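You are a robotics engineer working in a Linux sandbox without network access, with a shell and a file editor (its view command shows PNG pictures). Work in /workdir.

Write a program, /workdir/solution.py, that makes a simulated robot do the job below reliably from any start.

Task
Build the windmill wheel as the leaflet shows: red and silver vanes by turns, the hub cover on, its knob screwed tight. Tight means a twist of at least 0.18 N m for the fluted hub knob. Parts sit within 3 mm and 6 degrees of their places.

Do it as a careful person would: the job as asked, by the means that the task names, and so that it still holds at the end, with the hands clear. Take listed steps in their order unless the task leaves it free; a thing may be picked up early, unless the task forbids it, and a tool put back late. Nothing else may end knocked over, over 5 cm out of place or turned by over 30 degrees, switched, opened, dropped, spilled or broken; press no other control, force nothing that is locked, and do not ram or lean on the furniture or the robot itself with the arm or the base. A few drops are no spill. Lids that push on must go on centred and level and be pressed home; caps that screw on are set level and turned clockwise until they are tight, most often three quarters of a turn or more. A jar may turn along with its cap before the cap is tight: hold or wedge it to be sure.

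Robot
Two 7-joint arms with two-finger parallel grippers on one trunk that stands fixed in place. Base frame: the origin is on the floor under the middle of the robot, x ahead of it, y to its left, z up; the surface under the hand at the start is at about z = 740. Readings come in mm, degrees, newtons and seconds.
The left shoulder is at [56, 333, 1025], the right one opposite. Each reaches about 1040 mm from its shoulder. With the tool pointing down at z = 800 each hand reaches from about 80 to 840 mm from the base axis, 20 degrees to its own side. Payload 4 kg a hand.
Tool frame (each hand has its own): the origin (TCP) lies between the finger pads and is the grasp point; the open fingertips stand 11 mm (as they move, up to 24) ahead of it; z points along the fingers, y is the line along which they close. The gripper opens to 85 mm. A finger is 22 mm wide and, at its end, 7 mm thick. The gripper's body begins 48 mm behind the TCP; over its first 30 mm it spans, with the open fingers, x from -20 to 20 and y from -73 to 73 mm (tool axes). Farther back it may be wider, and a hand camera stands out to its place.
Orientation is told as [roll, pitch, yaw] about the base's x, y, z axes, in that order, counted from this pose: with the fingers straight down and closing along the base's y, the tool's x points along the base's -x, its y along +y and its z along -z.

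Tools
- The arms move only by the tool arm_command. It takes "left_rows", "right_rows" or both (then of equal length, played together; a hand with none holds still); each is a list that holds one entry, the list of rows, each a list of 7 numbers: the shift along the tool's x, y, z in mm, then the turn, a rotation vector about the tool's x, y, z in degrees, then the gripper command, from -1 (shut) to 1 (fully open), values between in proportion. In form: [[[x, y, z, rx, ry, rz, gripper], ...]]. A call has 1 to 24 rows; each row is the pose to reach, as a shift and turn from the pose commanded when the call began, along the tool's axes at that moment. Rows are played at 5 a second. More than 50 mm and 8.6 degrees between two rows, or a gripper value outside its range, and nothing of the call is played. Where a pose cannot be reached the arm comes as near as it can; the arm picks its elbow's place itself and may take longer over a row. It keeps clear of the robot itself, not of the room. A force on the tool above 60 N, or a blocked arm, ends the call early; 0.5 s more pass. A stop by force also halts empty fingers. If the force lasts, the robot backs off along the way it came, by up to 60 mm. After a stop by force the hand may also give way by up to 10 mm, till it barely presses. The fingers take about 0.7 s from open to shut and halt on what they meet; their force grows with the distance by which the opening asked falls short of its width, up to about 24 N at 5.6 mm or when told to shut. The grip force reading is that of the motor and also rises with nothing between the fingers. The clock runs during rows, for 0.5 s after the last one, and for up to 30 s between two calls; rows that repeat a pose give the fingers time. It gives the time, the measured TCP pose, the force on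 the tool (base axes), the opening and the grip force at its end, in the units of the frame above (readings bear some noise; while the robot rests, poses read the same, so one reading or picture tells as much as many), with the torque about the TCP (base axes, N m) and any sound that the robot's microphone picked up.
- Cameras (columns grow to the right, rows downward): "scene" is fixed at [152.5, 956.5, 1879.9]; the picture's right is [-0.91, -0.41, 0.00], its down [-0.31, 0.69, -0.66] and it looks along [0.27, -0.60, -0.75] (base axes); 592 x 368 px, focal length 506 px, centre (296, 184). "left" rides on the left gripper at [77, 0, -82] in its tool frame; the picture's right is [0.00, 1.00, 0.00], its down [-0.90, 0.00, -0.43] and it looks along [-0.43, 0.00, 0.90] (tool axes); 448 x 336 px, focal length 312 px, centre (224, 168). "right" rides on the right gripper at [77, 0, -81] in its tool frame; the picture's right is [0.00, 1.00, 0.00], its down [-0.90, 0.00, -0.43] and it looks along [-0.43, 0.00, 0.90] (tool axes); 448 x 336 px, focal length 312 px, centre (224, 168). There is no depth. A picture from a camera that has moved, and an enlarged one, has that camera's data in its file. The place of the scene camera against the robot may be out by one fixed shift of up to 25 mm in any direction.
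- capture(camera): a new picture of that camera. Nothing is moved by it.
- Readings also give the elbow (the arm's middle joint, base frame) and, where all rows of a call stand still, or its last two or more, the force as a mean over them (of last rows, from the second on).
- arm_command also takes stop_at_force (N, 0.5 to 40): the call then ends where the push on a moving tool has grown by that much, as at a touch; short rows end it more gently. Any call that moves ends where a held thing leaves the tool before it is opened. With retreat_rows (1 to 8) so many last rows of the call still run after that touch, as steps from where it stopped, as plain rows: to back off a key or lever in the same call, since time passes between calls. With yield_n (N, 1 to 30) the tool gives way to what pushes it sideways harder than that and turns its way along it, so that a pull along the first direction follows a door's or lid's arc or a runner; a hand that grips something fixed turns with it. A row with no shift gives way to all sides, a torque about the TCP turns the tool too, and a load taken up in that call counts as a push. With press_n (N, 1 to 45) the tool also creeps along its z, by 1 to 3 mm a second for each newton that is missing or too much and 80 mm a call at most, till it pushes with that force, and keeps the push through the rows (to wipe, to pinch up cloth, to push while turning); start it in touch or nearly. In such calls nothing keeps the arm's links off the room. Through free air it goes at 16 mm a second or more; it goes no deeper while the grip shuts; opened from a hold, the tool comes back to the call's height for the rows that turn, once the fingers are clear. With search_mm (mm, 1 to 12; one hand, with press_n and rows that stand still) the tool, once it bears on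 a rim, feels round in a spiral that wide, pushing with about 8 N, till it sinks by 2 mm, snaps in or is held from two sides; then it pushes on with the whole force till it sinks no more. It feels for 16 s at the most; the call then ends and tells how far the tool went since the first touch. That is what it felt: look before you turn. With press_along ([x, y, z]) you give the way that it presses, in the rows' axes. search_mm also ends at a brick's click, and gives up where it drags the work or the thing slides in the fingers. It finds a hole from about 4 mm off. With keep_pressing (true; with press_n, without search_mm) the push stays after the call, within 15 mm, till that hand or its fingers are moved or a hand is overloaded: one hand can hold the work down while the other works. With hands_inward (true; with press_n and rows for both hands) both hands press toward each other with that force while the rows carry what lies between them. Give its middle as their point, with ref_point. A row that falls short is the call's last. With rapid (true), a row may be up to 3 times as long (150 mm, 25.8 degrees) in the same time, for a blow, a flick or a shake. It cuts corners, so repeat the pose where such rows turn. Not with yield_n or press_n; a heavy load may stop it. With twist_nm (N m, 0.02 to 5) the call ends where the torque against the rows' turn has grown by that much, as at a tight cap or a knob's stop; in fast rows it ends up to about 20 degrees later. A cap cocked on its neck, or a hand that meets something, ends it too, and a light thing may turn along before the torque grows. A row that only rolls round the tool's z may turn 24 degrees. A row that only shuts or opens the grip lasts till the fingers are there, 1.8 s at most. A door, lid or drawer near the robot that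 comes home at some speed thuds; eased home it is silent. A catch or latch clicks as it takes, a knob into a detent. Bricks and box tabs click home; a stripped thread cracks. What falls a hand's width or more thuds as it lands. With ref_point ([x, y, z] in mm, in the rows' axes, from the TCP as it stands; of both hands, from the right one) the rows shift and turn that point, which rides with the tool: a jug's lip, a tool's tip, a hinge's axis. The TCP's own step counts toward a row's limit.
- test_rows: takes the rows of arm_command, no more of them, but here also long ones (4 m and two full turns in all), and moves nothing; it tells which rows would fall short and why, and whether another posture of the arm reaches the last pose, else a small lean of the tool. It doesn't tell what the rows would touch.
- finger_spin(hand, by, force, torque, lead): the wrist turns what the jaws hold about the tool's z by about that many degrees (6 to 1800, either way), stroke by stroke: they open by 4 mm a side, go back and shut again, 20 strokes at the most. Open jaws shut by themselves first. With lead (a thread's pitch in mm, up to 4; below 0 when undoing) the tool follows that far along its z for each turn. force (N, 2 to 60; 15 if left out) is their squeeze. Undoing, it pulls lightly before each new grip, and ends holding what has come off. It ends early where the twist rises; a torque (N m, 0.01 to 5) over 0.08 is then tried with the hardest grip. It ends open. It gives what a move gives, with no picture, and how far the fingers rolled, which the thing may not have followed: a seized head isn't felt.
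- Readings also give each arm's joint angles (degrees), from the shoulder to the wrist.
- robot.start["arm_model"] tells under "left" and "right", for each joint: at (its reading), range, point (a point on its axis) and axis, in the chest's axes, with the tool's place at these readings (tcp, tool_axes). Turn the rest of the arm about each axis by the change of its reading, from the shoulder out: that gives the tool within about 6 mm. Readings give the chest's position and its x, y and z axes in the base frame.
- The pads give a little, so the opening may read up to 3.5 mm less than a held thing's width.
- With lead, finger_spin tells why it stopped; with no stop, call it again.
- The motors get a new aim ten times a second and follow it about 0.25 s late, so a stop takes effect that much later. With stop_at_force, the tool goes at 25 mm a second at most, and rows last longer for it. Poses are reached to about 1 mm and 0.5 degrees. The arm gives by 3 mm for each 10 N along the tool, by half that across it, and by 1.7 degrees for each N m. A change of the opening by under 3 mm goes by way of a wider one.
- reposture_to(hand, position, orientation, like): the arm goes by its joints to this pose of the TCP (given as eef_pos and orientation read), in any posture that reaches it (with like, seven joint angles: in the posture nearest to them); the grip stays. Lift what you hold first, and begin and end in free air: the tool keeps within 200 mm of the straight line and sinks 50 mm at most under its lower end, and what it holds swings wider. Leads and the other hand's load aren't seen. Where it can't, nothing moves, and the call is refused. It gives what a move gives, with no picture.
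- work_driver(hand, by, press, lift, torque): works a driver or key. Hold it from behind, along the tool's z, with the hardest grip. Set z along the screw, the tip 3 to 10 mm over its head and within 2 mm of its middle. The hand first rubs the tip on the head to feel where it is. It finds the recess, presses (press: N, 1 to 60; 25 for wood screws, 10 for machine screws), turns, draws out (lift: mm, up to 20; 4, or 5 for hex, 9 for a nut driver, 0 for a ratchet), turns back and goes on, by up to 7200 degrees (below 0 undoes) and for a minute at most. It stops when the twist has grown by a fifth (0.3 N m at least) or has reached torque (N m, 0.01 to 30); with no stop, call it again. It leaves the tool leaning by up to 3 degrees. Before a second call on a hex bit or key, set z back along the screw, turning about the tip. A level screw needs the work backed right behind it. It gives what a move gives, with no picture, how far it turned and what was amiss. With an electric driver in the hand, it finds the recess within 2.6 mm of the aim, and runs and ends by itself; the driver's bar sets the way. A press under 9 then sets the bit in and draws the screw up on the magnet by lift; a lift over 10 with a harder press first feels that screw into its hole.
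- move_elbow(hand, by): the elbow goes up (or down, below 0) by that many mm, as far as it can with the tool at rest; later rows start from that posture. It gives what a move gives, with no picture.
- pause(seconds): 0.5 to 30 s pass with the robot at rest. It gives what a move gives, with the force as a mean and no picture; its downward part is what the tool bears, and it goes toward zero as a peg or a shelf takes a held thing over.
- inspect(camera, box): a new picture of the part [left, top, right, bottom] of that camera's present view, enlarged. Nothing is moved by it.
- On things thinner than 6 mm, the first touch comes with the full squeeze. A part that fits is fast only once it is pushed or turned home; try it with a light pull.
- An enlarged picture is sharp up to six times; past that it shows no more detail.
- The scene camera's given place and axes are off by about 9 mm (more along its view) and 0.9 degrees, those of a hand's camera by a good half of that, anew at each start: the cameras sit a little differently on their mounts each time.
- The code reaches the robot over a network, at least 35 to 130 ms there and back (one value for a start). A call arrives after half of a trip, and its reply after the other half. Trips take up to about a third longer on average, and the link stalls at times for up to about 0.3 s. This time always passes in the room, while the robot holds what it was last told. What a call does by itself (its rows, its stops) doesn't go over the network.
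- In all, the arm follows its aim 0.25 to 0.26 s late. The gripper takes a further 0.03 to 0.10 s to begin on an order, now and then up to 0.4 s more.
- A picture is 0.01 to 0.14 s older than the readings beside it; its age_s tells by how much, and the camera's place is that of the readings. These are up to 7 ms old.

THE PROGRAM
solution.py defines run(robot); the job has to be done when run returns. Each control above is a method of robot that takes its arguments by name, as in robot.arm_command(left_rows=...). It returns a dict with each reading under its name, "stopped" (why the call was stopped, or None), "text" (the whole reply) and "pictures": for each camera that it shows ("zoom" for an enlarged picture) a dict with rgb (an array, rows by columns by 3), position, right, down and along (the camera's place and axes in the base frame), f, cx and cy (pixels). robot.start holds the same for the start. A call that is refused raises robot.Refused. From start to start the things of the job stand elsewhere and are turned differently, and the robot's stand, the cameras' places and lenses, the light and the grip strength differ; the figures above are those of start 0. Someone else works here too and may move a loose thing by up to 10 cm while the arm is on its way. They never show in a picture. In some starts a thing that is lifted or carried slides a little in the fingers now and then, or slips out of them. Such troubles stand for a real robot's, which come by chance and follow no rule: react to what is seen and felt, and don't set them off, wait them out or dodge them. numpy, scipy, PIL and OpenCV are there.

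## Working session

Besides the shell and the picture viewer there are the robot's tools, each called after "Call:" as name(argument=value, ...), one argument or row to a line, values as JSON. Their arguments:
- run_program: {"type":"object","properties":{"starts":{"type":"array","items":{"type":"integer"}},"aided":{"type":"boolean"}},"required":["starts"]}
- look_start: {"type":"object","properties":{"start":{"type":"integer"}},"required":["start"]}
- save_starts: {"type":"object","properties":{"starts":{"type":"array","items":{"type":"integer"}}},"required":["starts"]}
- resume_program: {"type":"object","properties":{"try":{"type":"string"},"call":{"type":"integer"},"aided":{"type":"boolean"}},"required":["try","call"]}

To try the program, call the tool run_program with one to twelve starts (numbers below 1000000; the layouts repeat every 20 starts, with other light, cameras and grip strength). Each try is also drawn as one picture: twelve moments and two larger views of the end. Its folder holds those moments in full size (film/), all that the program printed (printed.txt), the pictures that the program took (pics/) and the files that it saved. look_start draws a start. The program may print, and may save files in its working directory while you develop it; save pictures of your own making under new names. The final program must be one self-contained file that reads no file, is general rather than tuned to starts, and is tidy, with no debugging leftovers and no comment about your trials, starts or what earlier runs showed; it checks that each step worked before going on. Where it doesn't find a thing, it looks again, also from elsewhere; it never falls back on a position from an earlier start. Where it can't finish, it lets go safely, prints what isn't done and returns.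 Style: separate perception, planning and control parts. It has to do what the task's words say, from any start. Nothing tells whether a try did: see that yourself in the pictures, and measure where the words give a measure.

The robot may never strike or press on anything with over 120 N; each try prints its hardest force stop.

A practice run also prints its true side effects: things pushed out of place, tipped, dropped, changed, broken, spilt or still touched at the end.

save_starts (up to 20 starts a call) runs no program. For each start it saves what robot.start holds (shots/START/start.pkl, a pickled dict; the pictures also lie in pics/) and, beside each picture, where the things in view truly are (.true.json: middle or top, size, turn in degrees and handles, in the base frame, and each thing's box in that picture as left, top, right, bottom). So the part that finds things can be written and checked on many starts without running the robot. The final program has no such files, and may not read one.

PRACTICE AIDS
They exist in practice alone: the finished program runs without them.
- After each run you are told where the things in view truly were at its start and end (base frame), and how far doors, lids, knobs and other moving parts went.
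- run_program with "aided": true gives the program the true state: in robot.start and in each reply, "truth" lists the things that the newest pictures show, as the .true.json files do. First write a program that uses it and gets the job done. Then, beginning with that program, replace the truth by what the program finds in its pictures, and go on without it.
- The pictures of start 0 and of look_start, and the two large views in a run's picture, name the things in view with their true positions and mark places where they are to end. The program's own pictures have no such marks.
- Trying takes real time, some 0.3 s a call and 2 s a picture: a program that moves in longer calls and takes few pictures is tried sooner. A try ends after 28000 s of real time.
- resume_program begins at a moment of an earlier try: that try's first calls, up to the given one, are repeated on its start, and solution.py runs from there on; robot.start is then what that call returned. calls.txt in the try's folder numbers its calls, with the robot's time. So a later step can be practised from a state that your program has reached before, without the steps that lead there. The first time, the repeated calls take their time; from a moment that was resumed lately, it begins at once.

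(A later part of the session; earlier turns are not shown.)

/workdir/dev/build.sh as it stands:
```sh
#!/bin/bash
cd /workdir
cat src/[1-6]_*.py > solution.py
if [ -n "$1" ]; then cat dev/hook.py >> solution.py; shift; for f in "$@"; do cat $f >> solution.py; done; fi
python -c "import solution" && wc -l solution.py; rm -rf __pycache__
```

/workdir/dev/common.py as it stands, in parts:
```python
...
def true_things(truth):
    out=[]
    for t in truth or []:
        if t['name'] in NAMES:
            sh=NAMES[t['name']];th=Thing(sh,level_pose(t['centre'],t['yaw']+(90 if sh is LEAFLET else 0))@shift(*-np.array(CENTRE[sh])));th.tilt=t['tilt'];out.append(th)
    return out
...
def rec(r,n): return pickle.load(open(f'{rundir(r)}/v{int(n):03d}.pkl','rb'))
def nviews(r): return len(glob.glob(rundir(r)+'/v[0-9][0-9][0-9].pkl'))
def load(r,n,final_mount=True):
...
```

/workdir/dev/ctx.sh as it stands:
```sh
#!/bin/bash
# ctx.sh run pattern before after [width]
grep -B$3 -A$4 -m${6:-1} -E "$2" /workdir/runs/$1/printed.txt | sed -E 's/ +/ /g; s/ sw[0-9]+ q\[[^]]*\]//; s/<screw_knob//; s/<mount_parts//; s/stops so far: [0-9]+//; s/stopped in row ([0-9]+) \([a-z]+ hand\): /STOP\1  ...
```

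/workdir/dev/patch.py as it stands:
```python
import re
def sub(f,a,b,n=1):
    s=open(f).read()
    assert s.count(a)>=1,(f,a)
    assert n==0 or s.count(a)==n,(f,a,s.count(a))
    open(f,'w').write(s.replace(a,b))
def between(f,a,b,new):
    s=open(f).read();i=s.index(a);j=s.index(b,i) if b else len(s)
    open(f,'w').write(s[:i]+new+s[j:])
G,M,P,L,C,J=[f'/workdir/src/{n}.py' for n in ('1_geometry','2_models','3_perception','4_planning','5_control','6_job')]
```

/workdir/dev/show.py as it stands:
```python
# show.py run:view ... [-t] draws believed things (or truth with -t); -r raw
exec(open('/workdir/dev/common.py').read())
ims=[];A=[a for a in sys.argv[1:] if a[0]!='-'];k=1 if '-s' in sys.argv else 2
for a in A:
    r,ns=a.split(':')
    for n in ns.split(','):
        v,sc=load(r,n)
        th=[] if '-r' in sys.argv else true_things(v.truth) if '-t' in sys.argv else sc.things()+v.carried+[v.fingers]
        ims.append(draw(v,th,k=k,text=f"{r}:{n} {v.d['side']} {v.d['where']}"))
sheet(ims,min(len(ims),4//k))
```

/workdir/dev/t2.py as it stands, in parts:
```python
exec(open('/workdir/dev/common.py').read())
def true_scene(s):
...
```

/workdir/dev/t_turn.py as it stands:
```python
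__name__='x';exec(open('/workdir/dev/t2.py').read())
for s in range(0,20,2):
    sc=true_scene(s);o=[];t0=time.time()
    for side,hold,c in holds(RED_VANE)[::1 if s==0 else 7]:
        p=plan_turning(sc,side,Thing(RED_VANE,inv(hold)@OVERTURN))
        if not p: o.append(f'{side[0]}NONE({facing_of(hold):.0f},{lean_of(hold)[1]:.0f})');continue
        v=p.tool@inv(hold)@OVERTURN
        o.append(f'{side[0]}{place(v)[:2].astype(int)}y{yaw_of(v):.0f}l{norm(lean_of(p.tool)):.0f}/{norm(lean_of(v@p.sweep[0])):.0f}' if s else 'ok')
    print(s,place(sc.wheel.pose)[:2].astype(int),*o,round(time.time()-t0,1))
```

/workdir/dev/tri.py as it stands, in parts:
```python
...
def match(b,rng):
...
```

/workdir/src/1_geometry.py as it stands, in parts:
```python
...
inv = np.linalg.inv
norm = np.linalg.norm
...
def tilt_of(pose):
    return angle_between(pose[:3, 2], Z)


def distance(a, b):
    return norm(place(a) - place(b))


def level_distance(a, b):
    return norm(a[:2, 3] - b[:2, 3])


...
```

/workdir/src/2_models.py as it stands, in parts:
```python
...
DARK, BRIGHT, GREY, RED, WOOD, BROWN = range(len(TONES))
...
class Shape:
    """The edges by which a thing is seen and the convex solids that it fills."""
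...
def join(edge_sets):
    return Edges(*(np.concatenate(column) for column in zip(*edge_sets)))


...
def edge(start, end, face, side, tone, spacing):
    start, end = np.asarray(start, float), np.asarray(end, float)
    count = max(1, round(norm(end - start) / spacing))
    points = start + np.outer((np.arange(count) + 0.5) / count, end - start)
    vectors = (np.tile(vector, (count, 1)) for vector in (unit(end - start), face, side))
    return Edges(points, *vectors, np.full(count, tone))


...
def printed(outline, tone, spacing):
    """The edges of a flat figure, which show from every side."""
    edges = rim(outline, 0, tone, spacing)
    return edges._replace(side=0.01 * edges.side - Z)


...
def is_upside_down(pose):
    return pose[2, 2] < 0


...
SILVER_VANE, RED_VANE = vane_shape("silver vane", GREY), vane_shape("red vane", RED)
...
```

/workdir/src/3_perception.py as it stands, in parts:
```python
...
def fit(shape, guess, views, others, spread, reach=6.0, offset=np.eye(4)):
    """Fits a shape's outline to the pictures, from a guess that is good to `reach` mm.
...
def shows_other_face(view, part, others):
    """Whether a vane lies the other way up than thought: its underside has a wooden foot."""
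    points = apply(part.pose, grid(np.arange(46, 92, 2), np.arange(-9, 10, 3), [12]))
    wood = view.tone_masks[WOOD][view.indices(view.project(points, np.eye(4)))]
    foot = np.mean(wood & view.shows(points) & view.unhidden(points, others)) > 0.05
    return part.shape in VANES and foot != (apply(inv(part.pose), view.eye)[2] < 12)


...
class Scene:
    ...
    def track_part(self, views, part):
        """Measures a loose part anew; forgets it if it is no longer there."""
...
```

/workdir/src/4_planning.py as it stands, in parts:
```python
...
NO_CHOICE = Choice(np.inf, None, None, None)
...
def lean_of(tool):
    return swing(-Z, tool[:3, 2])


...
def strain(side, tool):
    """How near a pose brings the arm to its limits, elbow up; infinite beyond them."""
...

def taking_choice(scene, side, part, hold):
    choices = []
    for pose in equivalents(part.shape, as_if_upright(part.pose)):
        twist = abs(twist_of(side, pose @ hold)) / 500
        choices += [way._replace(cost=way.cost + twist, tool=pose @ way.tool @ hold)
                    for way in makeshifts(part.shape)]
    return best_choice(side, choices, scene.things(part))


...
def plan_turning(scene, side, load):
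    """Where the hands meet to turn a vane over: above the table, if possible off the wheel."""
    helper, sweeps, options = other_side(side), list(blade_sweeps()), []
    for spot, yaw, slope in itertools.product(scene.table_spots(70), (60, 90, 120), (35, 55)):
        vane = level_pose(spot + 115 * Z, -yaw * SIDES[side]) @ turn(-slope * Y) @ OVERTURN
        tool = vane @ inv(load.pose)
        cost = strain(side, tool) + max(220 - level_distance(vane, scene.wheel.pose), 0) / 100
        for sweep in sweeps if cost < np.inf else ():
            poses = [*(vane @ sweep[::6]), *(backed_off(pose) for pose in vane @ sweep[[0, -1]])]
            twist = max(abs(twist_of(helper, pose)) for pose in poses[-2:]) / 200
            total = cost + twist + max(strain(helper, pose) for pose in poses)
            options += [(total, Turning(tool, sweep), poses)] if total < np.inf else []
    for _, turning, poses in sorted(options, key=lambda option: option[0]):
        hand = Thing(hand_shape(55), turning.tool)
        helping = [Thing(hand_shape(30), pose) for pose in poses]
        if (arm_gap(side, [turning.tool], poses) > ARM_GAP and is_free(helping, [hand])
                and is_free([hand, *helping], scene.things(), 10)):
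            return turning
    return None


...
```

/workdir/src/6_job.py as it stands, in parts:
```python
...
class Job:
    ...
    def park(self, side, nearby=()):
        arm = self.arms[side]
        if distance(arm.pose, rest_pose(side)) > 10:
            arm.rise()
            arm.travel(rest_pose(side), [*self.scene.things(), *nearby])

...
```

```bash
cd /workdir && cat > /tmp/p.py <<'E'
exec(open('/workdir/dev/patch.py').read())
sub(L,'''        cost = strain(side, tool) + max(220 - level_distance(vane, scene.wheel.pose), 0) / 100
''','''        cost = (strain(side, tool) + abs(spot[1]) / 200
                + max(200 - level_distance(vane, scene.wheel.pose), 0) / 100)
''')
sub(L,'''def taking_choice(scene, side, part, hold):
''','''def taking_choice(scene, side, part, hold):
    if is_upside_down(part.pose) and lean_of(hold)[1] > 15:  # no room for the hand that turns it
        return NO_CHOICE
''')
E
python /tmp/p.py; python dev/t_turn.py | tail -9; dev/build.sh dev dev/x_drop.py
```

```text
2 [597  33] l[ 480 -116]y-90l35/55 l[ 480 -116]y-90l35/55 r[ 559 -147]y120l55/35 r[ 559 -147]y120l55/35 1.1
4 [579  61] l[ 480 -116]y-90l35/55 l[ 480 -116]y-90l35/55 r[ 559 -147]y120l55/35 r[ 559 -147]y120l55/35 1.1
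6 [603  10] l[ 480 -116]y-90l35/55 l[ 480 -116]y-90l35/55 r[ 559 -217]y120l55/35 r[ 559 -217]y120l55/35 1.1
8 [512 -32] l[690  23]y-90l35/55 l[690  23]y-90l35/55 r[410 136]y90l35/55 r[410 136]y90l35/55 1.3
10 [535 -43] l[620  93]y-90l35/55 l[620  93]y-90l35/55 r[480 136]y90l35/55 r[480 136]y90l35/55 1.0
12 [720 -82] l[550  23]y-90l35/55 l[550  23]y-90l35/55 r[559  -7]y120l55/35 r[559  -7]y120l55/35 0.9
14 [586 -19] l[ 480 -186]y-90l35/55 l[ 480 -186]y-90l35/55 r[ 559 -217]y120l55/35 r[ 559 -217]y120l55/35 1.2
16 [566  43] l[ 690 -116]y-90l35/55 l[ 690 -116]y-90l35/55 r[ 559 -147]y120l55/35 r[ 559 -147]y120l55/35 1.1
18 [520 125] l[690  23]y-90l35/55 l[690  23]y-90l35/55 r[559 -77]y120l55/35 r[559 -77]y120l55/35 1.2
1979 solution.py
```

Call:
run_program(
  starts=[46,43],
  aided=true,
)

```text
start 46: the program ran to its end; ended at 1264 s after 691 calls; force stops 0; side effects: none; picture: runs/023_start46/film.png
truly, at the start (base frame, mm): windmill wheel frame middle [603.0, 10.0, 771.0], turned -88.0 degrees; silver windmill vane middle [552.0, 464.0, 756.0], turned 2.0 degrees; red windmill vane middle [557.0, 297.0, 756.0], turned 2.0 degrees; silver windmill vane middle [554.0, 381.0, 756.0], turned 2.0 degrees; red windmill vane middle [459.0, -208.0, 756.0], turned 171.0 degrees; silver windmill vane middle [698.0, 469.0, 756.0], turned 2.0 degrees; red windmill vane middle [708.0, 352.0, 756.0], turned -58.0 degrees; silver windmill vane middle [502.0, -413.0, 756.0], turned -4.0 degrees; red windmill vane middle [509.0, -329.0, 756.0], turned -4.0 degrees; windmill hub cover middle [668.0, -297.0, 754.0], turned -156.0 degrees; fluted hub knob middle [566.0, 190.0, 752.0], turned 75.0 degrees; windmill vane tray middle [632.0, 383.0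, 747.0], turned -88.0 degrees; windmill parts tray middle [587.0, -335.0, 747.0], turned -94.0 degrees
truly, at the end (base frame, mm): windmill wheel frame middle [598.0, 4.0, 771.0], turned -88.0 degrees; silver windmill vane middle [601.0, -85.0, 760.0], turned -88.0 degrees; red windmill vane middle [664.0, -57.0, 760.0], turned -43.0 degrees; silver windmill vane middle [596.0, 94.0, 760.0], turned 92.0 degrees; red windmill vane middle [537.0, -61.0, 760.0], turned -133.0 degrees; silver windmill vane middle [688.0, 7.0, 760.0], turned 2.0 degrees; red windmill vane middle [661.0, 69.0, 760.0], turned 45.0 degrees; silver windmill vane middle [509.0, 2.0, 760.0], turned -178.0 degrees; red windmill vane middle [533.0, 66.0, 760.0], turned 137.0 degrees; windmill hub cover middle [598.0, 4.0, 782.0], turned -120.0 degrees; fluted hub knob middle [628.0, 81.0, 758.0], turned 74.0 degrees; windmill parts tray middle [587.0, -335.0, 747.0], turned -94.0 degrees; windmill vane tray middle [632.0, 383.0, 747.0], turned -88.0 degrees
 left view_from<overhead_views<look_for
[669] 1262s l _f<travel<send n6 [ 676.2  557.5 1011.7] f-0 l26 w85.3 F[-0.3  0.2 -0.3] T0.01 sw16 q[-38  36 -24  72   6  51  19]
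[670] view 201 left view_from<overhead_views<look_for
Setback: a knob is not to be found
[671] 1264s l _f<travel<park n9 [399.5 520.6 963.6] f0 l0 w85.3 F[0.  0.8 0. ] T-0.01 sw9 q[-47  18 -22 103   8  61  21]
Not done: setting the knob on; screwing the knob tight; the last check






























                                                                                                                                                                                                                                                                                                                                                                                                                                                                                                                                                                                                                                                                                                                                                                                                                                                                                                                                                                                                                                                                                                                                                                                                                                                                                                                                                                                                                                                                                                                                                                                                                                                                                                                                                                                                                                                                                                                                                                                                                                                                                 
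cpu 181 views 202

start 43: the program ran to its end; ended at 804 s after 378 calls; force stops 0; side effects: none; picture: runs/023_start43/film.png
truly, at the start (base frame, mm): windmill wheel frame middle [664.0, -94.0, 771.0], turned -174.0 degrees; silver windmill vane middle [569.0, 422.0, 756.0], turned -111.0 degrees; red windmill vane middle [450.0, 189.0, 756.0], turned 40.0 degrees; silver windmill vane middle [536.0, 295.0, 756.0], turned -7.0 degrees; red windmill vane middle [530.0, -303.0, 756.0], turned 2.0 degrees; silver windmill vane middle [697.0, 374.0, 756.0], turned -6.0 degrees; red windmill vane middle [682.0, 278.0, 756.0], turned -7.0 degrees; silver windmill vane middle [510.0, -531.0, 756.0], turned 85.0 degrees; red windmill vane middle [533.0, -387.0, 756.0], turned 2.0 degrees; windmill hub cover middle [690.0, -422.0, 754.0], turned 82.0 degrees; fluted hub knob middle [679.0, 162.0, 756.0], turned -93.0 degrees; windmill parts tray middle [611.0, -385.0, 747.0], turned -88.0 degrees; windmill vane tray middle [614.0, 286.0, 747.0], turned -97.0 degrees
truly, at the end (base frame, mm): windmill wheel frame middle [663.0, -94.0, 771.0], turned -174.0 degrees; silver windmill vane middle [574.0, -104.0, 760.0], turned -174.0 degrees; silver windmill vane middle [752.0, -85.0, 760.0], turned 6.0 degrees; red windmill vane middle [530.0, -303.0, 756.0], turned 2.0 degrees; silver windmill vane middle [529.0, -5.0, 765.0], turned 112.0 degrees; red windmill vane middle [682.0, 282.0, 756.0], turned -6.0 degrees; silver windmill vane middle [673.0, -183.0, 760.0], turned -84.0 degrees; red windmill vane middle [535.0, -387.0, 756.0], turned 7.0 degrees; windmill hub cover middle [690.0, -422.0, 754.0], turned 82.0 degrees; fluted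 hub knob middle [680.0, 163.0, 756.0], turned -89.0 degrees; windmill parts tray middle [611.0, -385.0, 747.0], turned -88.0 degrees; windmill vane tray middle [614.0, 286.0, 747.0], turned -97.0 degrees
vane does not lie where it was seen before
[369] 802s r set_opening<free_hands n1 [ 404.5 -667.   841.2] f-15 l2 w85.3 F[ 0.3 -0.7  0.6] T0.03 sw14 q[-28  37  25  99 -20  47  47]
[370] 804s r _f<travel<park n6 [ 400.2 -519.3  960.2] f-0 l0 w85.3 F[0.3 0.5 0.2] T0.0 sw7 q[-11  17  24 105  -8  60  37]
Not done: silver vane 4; red vane 1; red vane 2; red vane 3; red vane 4; the hub cover; setting the knob on; screwing the knob tight; the last check






























                                                                                                                                                                                                                                                                                                                                                                                                                                                                                                                                                                                                                                                                                                                                                                                                                                                                                                                                                                                                                                                                                                                                                                                                                                                                                                                                                                                                                                                                                                                                                                                                                                                                                                                                                                                   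                                                                                                                                                                                                                                                                                              
cpu 249 views 121
```

```bash
cd /workdir; cat > dev/drops.sh <<'E'
#!/bin/bash
for d in /workdir/runs/$1*; do echo == $(basename $d); grep -E "LANDED|Setback|Not done|is built|Traceback|look_at_load<turn_over" $d/printed.txt | grep -v "has left" | sed -E 's/ +/ /g; s/\.0//g; s/LANDED \[[^]]*\] \[(\([0-9]+, \([^)]*\), [0-9]+\)).*/LANDED \1/; s/Setback: //' | cut -c1-${2:-110} | uniq -c | sed -E 's/^ +1 //; s/^ +//' | head -${3:-40}; done
E
chmod +x dev/drops.sh; dev/drops.sh 023
```

```text
== 023_start43
LANDED (95, (570, -457, 756), 0)
LANDED (88, (716, 190, 757), 165)
[108] view 29 left look_at_load<turn_over<mount_parts
the fingers met something on their way to the blade
LANDED (121, (637, 103, 752), 0)
[149] view 35 right look_at_load<turn_over<mount_parts
the left hand fell short of its aim
LANDED (143, (529, -5, 765), 90)
2 the silver vane does not lie where it was seen before
4 a silver vane is not to be found
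the silver vane does not lie where it was seen before
a silver vane is not to be found
the silver vane does not lie where it was seen before
Not done: silver vane 4; red vane 1; red vane 2; red vane 3; red vane 4; the hub cover; setting the knob on; s
== 023_start46
LANDED (235, (444, -136, 752), 180)
LANDED (99, (593, 166, 752), 0)
LANDED (89, (578, 101, 758), 6)
[155] view 40 left look_at_load<turn_over<mount_parts
LANDED (95, (475, 21, 752), 0)
LANDED (77, (539, -50, 763), 6)
LANDED (69, (651, -54, 767), 27)
LANDED (80, (523, 36, 764), 11)
LANDED (112, (656, 72, 760), 0)
[340] view 76 left look_at_load<turn_over<mount_parts
LANDED (118, (628, -101, 782), 8)
the hub cover first has to lie elsewhere
LANDED (107, (628, 81, 758), 0)
9 a knob is not to be found
Not done: setting the knob on; screwing the knob tight; the last check
```

```bash
cd /workdir && f(){ grep -B$3 -A$4 -m1 -E "$2" runs/$1/printed.txt | sed -E 's/ +/ /g; s/<mount_parts//; s/<turn_over//; s/_f<//' | cut -c1-${5:-200}; }; f 023_start46 "view 40 " 1 16; echo; f 023_start43 "view 29 " 1 5; echo;  f 023_start43 "view 35 " 1 14 260; python dev/show.py 23.43:29,35 23.46:40,76 -s
```

```text
[154] 308s l travel<send n12 [409.6 -35.5 887.9] f-90 l35 w14.2 F[-0.4 0. 0. ] T0.01 sw16 q[ 8 33 -28 112 -39 25 94]
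[155] view 40 left look_at_load
 FIT measure_load 0.68/76 silver vane [408. -42.3 875.8] yaw -90.1 tilt 146.7 ERR [-1.2 1.4 -2.3] dyaw -0.1 true tilt 145
[156] 313s r travel n23 [ 408.2 -219.5 957.2] f-154 l52 w30.0 F[-0.4 0. 0.5] T0.0 sw18 q[ 7 30 39 118 -59 86 -89]
[157] 314s r travel n3 [ 409.2 -194.7 957.1] f-166 l57 w30.0 F[-0.1 -0.3 -0.4] T-0.01 sw19 q[ 8 32 38 120 -63 88 -98]
[158] 318s r feel_toward n16 [ 407.9 -135.5 918.3] f-166 l57 w30.0 F[-1.1 0.8 -0.6] T0.03 sw19 q[ 14 36 35 124 -73 82 -95]
[159] 319s r set_opening n1 [ 407.9 -135.1 918.5] f-166 l57 w2.1 F[0.9 1.6 0.8] T-0.05 sw19 q[ 15 36 35 125 -73 82 -95]
[160] 321s r feel_toward n9 [ 408. -136.1 919.5] f-166 l56 w2.1 F[-0.1 -0.2 0.1] T-0.01 sw20 q[ 15 36 35 124 -73 82 -95] stopped in row 6 (right hand): the force on the tool changed by as much as was 
[161] 322s r move n2 [ 408. -135.1 918.9] f-166 l56 w2.1 F[-0.5 -2.5 1.1] T-0.01 sw19 q[ 15 36 35 125 -73 82 -95]
[162] 323s l set_opening n1 [409.5 -36.6 888. ] f-90 l35 w54.6 F[ 0.1 0.6 -0.7] T-0.03 sw17 q[ 9 33 -28 112 -38 25 93]
[163] 328s r _f n23 [ 408.8 -132.6 923.6] f-1 l57 w2.1 F[-1.7 0.2 -0.3] T0.02 sw9 q[ 3 33 18 124 -70 73 66]
[164] 329s r _f n3 [ 407.9 -132.1 923.1] f14 l57 w2.1 F[0.2 0. 0.5] T-0.01 sw8 q[ 2 33 17 124 -70 72 81]
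[165] 330s l set_opening n1 [408.7 -36.8 888.1] f-90 l35 w13.9 F[-2. 0.6 0.3] T-0.09 sw17 q[ 9 33 -28 112 -38 25 94]
[166] 331s r set_opening n1 [ 407.9 -131.8 923.2] f14 l57 w29.9 F[ 0.1 -0.6 -0.3] T-0.03 sw8 q[ 2 33 16 124 -70 72 81]
[167] 333s r move n5 [ 406.9 -191.9 959.8] f14 l57 w29.9 F[1. 0.6 0.2] T0.02 sw8 q[ -5 29 20 120 -60 80 77]
[168] 335s r travel<park n10 [ 399.9 -519.4 964.6] f0 l0 w29.9 F[-0.2 -0.6 0. ] T0.01 sw14 q[ 3 18 42 105 -14 62 44]
 DROP silver vane 8 13
[169] 338s l travel<send n11 [529.1 -3.4 864.4] f-165 l6 w20.1 F[0.2 0.6 0.2] T-0.04 sw14 q[ 23 45 -17 75 8 59 126]

[107] 194s l travel<send n14 [480.8 42.1 884.1] f-90 l55 w14.2 F[-0.2 -0.6 0. ] T-0.01 sw65 q[-36 70 -72 110 22 23 64]
[108] view 29 left look_at_load
 FIT measure_load 0.70/73 silver vane [481.8 22.6 873.2] yaw -87.5 tilt 151.2 ERR [ 0.6 -4.7 -9.4] dyaw 0.5 true tilt 142
[109] 200s r travel n23 [ 484.2 -148.5 943. ] f-157 l59 w29.8 F[ 0.1 0.7 -0.2] T0.0 sw2 q[ -8 38 5 106 -62 75 -106]
[110] 200s r travel n2 [ 488. -133.5 943.3] f-164 l61 w29.8 F[0.2 0.8 0.5] T-0.01 sw2 q[ -7 39 4 106 -65 75 -111]
[111] 204s r feel_toward n15 [486.7 -90. 918.8] f-164 l61 w29.8 F[ 0.5 0.3 -0.2] T0.0 sw0 q[ -3 42 2 108 -70 70 -108] stopped in row 12 (right hand): the force on the tool changed by as much as was as
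[112] 204s l set_opening n1 [481.3 44. 883.3] f-90 l55 w14.2 F[-0.2 -0.6 -0.5] T-0.01 sw64 q[-36 70 -72 110 22 23 64]

[148] 278s r travel<send n9 [480.5 -15. 887. ] f90 l35 w13.9 F[-0.1 0.2 0.3] T0.04 sw31 q[-11 43 -46 104 -5 29 72]
[149] view 35 right look_at_load
 FIT measure_load 0.73/59 silver vane [480.1 -4.2 874.6] yaw 90.0 tilt 144.6 ERR [-0.9 -0.3 -0.9] dyaw 0.0 true tilt 145
[150] 283s l travel n23 [474.2 173.7 962. ] f-152 l50 w29.9 F[ 0.4 -0.5 0. ] T-0.03 sw40 q[-48 45 -60 106 -17 46 162]
[151] 284s l travel n3 [480. 142.6 962.7] f-166 l55 w29.9 F[-0.7 -0.5 0.5] T-0.01 sw52 q[-49 54 -69 107 -8 41 167]
[152] 288s l feel_toward n15 [480.6 86.2 920.8] f-166 l55 w29.9 F[-1. 0.7 0.6] T0.04 sw58 q[-42 62 -71 109 4 30 156]
[153] 289s l set_opening n1 [480.3 86.7 920.9] f-166 l55 w2.0 F[0.5 0. 0.6] T0.02 sw58 q[-42 62 -71 109 4 30 156]
[154] 290s l feel_toward n9 [480.5 87.9 921.9] f-166 l55 w2.0 F[ 0.7 -0.3 0.2] T-0.03 sw58 q[-42 62 -71 109 4 30 156] stopped in row 5 (left hand): the force on the tool changed by as much as was asked; the commanded pose now lies on the row's line, as far alo
[155] 291s l move n2 [480.7 87.6 921.4] f-166 l55 w2.0 F[-0.7 1. 0.6] T-0.04 sw58 q[-42 62 -71 109 4 30 156]
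[156] 293s r set_opening n1 [480.8 -14.2 887.9] f90 l35 w55.2 F[-0.3 1.2 0.5] T-0.01 sw31 q[-11 43 -46 104 -5 29 71]
[157] 296s l _f n23 [482.9 85.2 922.7] f110 l55 w2.0 F[-0.3 0. -0.7] T0.0 sw147 q[ -23 116 -143 109 87 94 175] left hand out of reach, approached as far as the arm can: row 13 (row 13: joint 7 at its end (1 is at the shoulder); short by 0.0 mm and 5.0 degrees)
[158] 298s r set_opening n1 [477.9 -13.9 888. ] f90 l35 w0.0 F[-4.6 -1.1 1.4] T0.09 sw31 q[-11 43 -46 104 -5 29 72]
[159] 299s l set_opening n1 [484.5 86.7 922.1] f110 l54 w30.2 F[0.1 0.3 0.3] T0.02 sw147 q[ -23 116 -143 110 88 94 175] heard: thud
[160] 301s l move n5 [482.9 141.9 962.9] f110 l54 w30.2 F[0.3 0.3 0.7] T0.0 sw154 q[ -24 113 -152 107 82 102 175]
[161] 302s l move<rise n4 [482.5 141.3 992.3] f110 l54 w30.2 F[-0.2 0.1 -1.1] T-0.01 sw149 q[ -27 108 -148 105 78 98 174]
[162] reposture_to {'hand': 'left', 'orientation': [0, 0, 180], 'like': [-25, 16, 5, 104, 0, 60, 30], 'position': [400.0, 520.0, 1050.0]} None []
```

View /workdir/v/a.png

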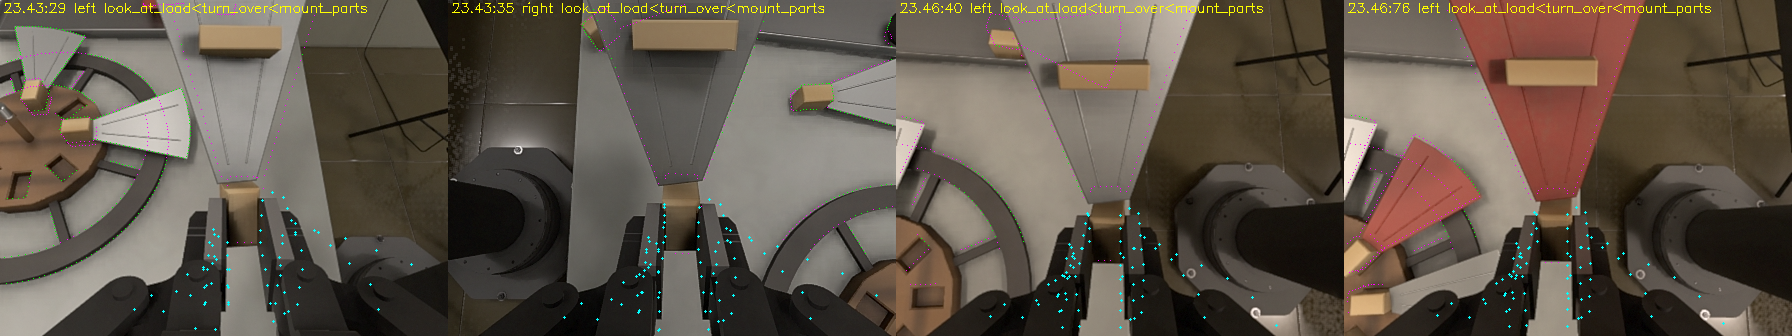

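```bash
cd /workdir && python - <<'E'
import re,glob,pickle,numpy as np
for s in range(20):
    st=pickle.load(open(f'shots/{s}/start.pkl','rb'));print(s,np.round(st['left_joint angles']).astype(int),np.round(st['right_joint angles']).astype(int))
for r in ['023_start43','022_start35','019_start37']:
  for side in 'lr':
    o=[]
    for l in open(f'runs/{r}/printed.txt'):
        m=re.match(r'\[\d+\] \d+s '+side+r' \S*park.* q\[(.*?)\]',l)
        if m: o.append(m[1].split()[2])
        elif ('reposture_to' in l or 'move_elbow' in l) and "'hand': '"+side in l: o.append('R' if 'repost' in l else 'E')
    print(r,side,' '.join(o))
E
```

```text
0 [ -51    6   -3   97    0   77 -132] [  0  20 -40  80  13  84 141]
1 [  30   24   58   91  -20   77 -149] [ 39  17  -6  83   2  80 135]
2 [-11  26 -39  85  16  75 151] [ -9  18 -45  84  12  83 144]
3 [  0  18 -35  84  10  81 145] [-24  31 -64  80  28  86 142]
4 [ -7  18 -24  82   7  82 163] [  8  20 -31  77  10  86 142]
5 [-14  36 -47  80  26  76 146] [-24  32 -57  91  28  72 142]
6 [-16  23 -41  82  15  81 154] [  2  34 -39  71  21  82 141]
7 [-22  33 -42  80  22  75 159] [ 16  22 -24  75   9  85 141]
8 [ -7  29 -40  80  19  78 147] [ -7  31 -45  77  22  80 143]
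9 [ -4  29 -38  75  18  82 147] [-24  34 -61  88  30  76 139]
10 [ -8  28 -38  83  17  75 149] [ -9  32 -45  83  23  74 142]
11 [  7  21 -31  83  11  80 142] [-29  40 -60  80  35  79 148]
12 [  0  32 -36  78  19  76 143] [-26  32 -67  81  30  86 140]
13 [ 10  20 -28  78  10  84 142] [-16  16 -48  89  12  80 146]
14 [ -8  27 -37  84  16  75 150] [-10  32 -46  83  23  75 142]
15 [123 -43  76  95  42  96 133] [  8  23 -33  82  12  78 139]
16 [  30   27   50   85  -21   77 -158] [-14  32 -51  82  25  77 142]
17 [ -2  20 -22  82   8  79 160] [-22  33 -62  81  29  83 140]
18 [  33   24   64   81  -22   88 -150] [ 41  19  -5  82   2  80 134]
19 [  12   17   34   94  -10   72 -156] [ 44  21  -3  84   1  75 133]
023_start43 l -11 -14 E E 0 R -3 -1 -16 -31 -42 -52 -57
023_start43 r -21 -19 -15 -2 -1 -1 14 8 15 20 24 22 24
022_start35 l R 14 11 11 9 -7 2 15 29 28
022_start35 r 21 28 29 22 14 15 12 20 6 15
019_start37 l 10 7 6 1 2 3
019_start37 r -5 -2 2 6 10 7 -1
```

```bash
cd /workdir && grep -A6 -E "LANDED.*(765.0\), 90|628.0, 81.0)" runs/023_*/printed.txt | grep -E "view|SEEN" | cut -c1-170; dev/ctx.sh 023_start43 "does not lie" 6 0 150;  python dev/show.py 23.43:$(grep -A8 -E "LANDED.*765.0\), 90" runs/023_start43/printed.txt | grep -m1 " view " | awk '{print $3}') 23.46:$(grep -A8 -E "LANDED.*628.0, 81.0" runs/023_start46/printed.txt | grep -m1 " view " | awk '{print $3+1}') -r
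```

```text
runs/023_start43/printed.txt-[201] view 43 right view_from<overhead_views<look_for
runs/023_start43/printed.txt-      SEEN 0.85/72 silver vane [616.1 -99.7 754.2] yaw -174.2 tilt 4.4 ERR [-1.   0.7  8.5] dyaw -0.2 true tilt 0
runs/023_start46/printed.txt-[433] view 92 left view_from<overhead_views<look_for
[206] 398s r _f<travel<send n6 [ 738. -494.6 1013.3] f0 l26 w85.3 F[-0.7 0.4 -0.1] T0.01
[207] view 46 right view_from<overhead_views<look_for
 SEEN 0.82/36 silver vane [ 577. -622.4 758.6] yaw -15.0 tilt 4.3 ERR [ -54.2 -450. 13.2] dyaw 69.0 true tilt 0
[208] 406s r _f<travel<send n8 [ 591.7 -658.4 848.6] f-15 l4 w85.3 F[0.8 0.5 0.7] T-0.03
[209] view 47 right reach_for
 FIT track_part 0.12/118 silver vane [ 582.7 -623. 780.2] yaw -10.0 tilt 170.8 ERR [ -49.3 -448.2 1.9] dyaw 74.0 true tilt 0
Setback: the silver vane does not lie where it was seen before
```

View /workdir/v/a.png

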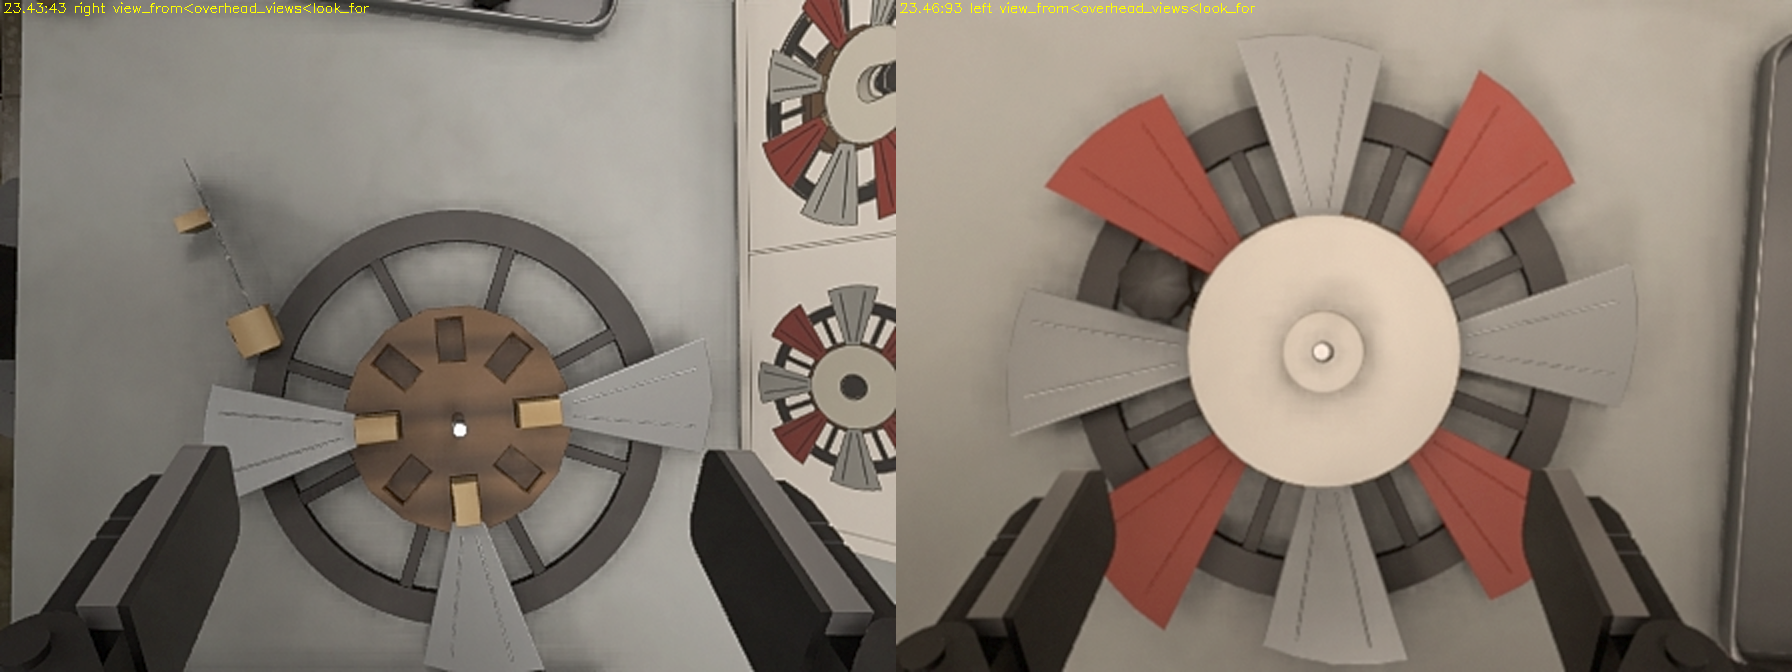

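```bash
cd /workdir && cat > /tmp/foot.py <<'E'
exec(open('/workdir/dev/common.py').read())
res=[]
for r in ['22.46','22.48','22.41','22.43']:
  k=0
  for n in range(nviews(r)-1):
    d=rec(r,n)
    if d['where']!='view_from<close_view<reach_for' or rec(r,n+1)['where'][:9]!='reach_for' or k>2: continue
    v,sc=load(r,n);v2,sc=load(r,n+1);p=min(sc.loose,key=lambda p:distance(p.pose,v2.d['tool']))
    if not shows_other_face(v,p,[]) or not sc.track_part([v,v2],p): continue
    k+=1;t=min(true_things(v.truth),key=lambda t:norm(t.middle-p.middle))
    out=[]
    for a,b,side,sp in [((64,-15,0),(64,15,0),-X,0),((72,-15,0),(72,15,0),X,0),((64,-15,0),(72,-15,0),-Y,1),((64,15,0),(72,15,0),Y,1)]:
        e=edge(a,b,-Z,side,WOOD,1);spread=np.full(6,.001);spread[sp]=20
        for vv in (v,v2):
            s=fit(Shape('e',e,RED_VANE.solids[:1]),p.pose,[vv],[],spread,3)
            if s.count: out.append((int(side[sp])*(sp+1),round(a[sp]+(inv(p.pose)@s.pose)[sp,3],1)))
    print(r,n,(p.middle-t.middle).round(1),round(tilt_of(p.pose)),t.tilt,[(a,float(b)) for a,b in out])
E
python /tmp/foot.py
```

```text
22.46 30 [-0.9  2.6 -0.9] 160 160 [(-1, 64.8), (-1, 64.9), (-2, -14.9), (-2, -15.1)]
22.46 32 [-0.4  0.9 -1.2] 165 164 [(-1, 64.5), (-1, 64.1), (-2, -15.2), (-2, -14.9)]
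22.46 40 [-1.1  1.1 -1.7] 174 171 [(-1, 64.8), (1, 72.8), (-2, -15.6), (-2, -15.5), (2, 14.6)]
22.48 45 [-1.9  1.2 -0.7] 166 164 [(-1, 64.3), (-1, 64.4), (1, 72.5), (-2, -15.9), (-2, -15.5), (2, 15.0)]
22.48 48 [-2.   1.3 -1.6] 165 164 [(-1, 64.1), (-1, 64.1), (1, 72.4), (-2, -15.6), (-2, -15.4), (2, 15.3)]
22.48 51 [-2.   1.3 -1. ] 165 164 [(-1, 64.2), (-1, 64.3), (-2, -15.7), (-2, -15.5), (2, 15.2)]
22.41 35 [-1.6 -0.5 -1.2] 167 165 [(-1, 64.1), (-1, 64.5), (1, 72.6), (-2, -15.7), (-2, -15.6), (2, 15.0)]
22.41 38 [-0.6  0.3  0. ] 166 165 [(-1, 64.0), (-1, 64.5), (-2, -15.6), (-2, -15.1)]
22.41 46 [-0.6 -0.5 -0.2] 171 170 [(-1, 64.2), (1, 72.0), (-2, -15.2), (-2, -15.1), (2, 15.2)]
22.43 31 [-0.1 -0.5 -0.9] 165 164 [(-1, 63.9), (1, 72.0), (1, 72.4), (-2, -15.6), (-2, -15.3), (2, 15.3)]
22.43 38 [2.9 0.2 0.8] 165 164 [(-1, 62.7), (-1, 62.8), (-2, -15.0), (-2, -15.0), (2, 15.0)]
22.43 41 [ 0.7 -0.7  0.8] 146 145 [(-1, 64.8), (-1, 64.7), (-2, -14.4), (-2, -15.3), (2, 14.5)]
```

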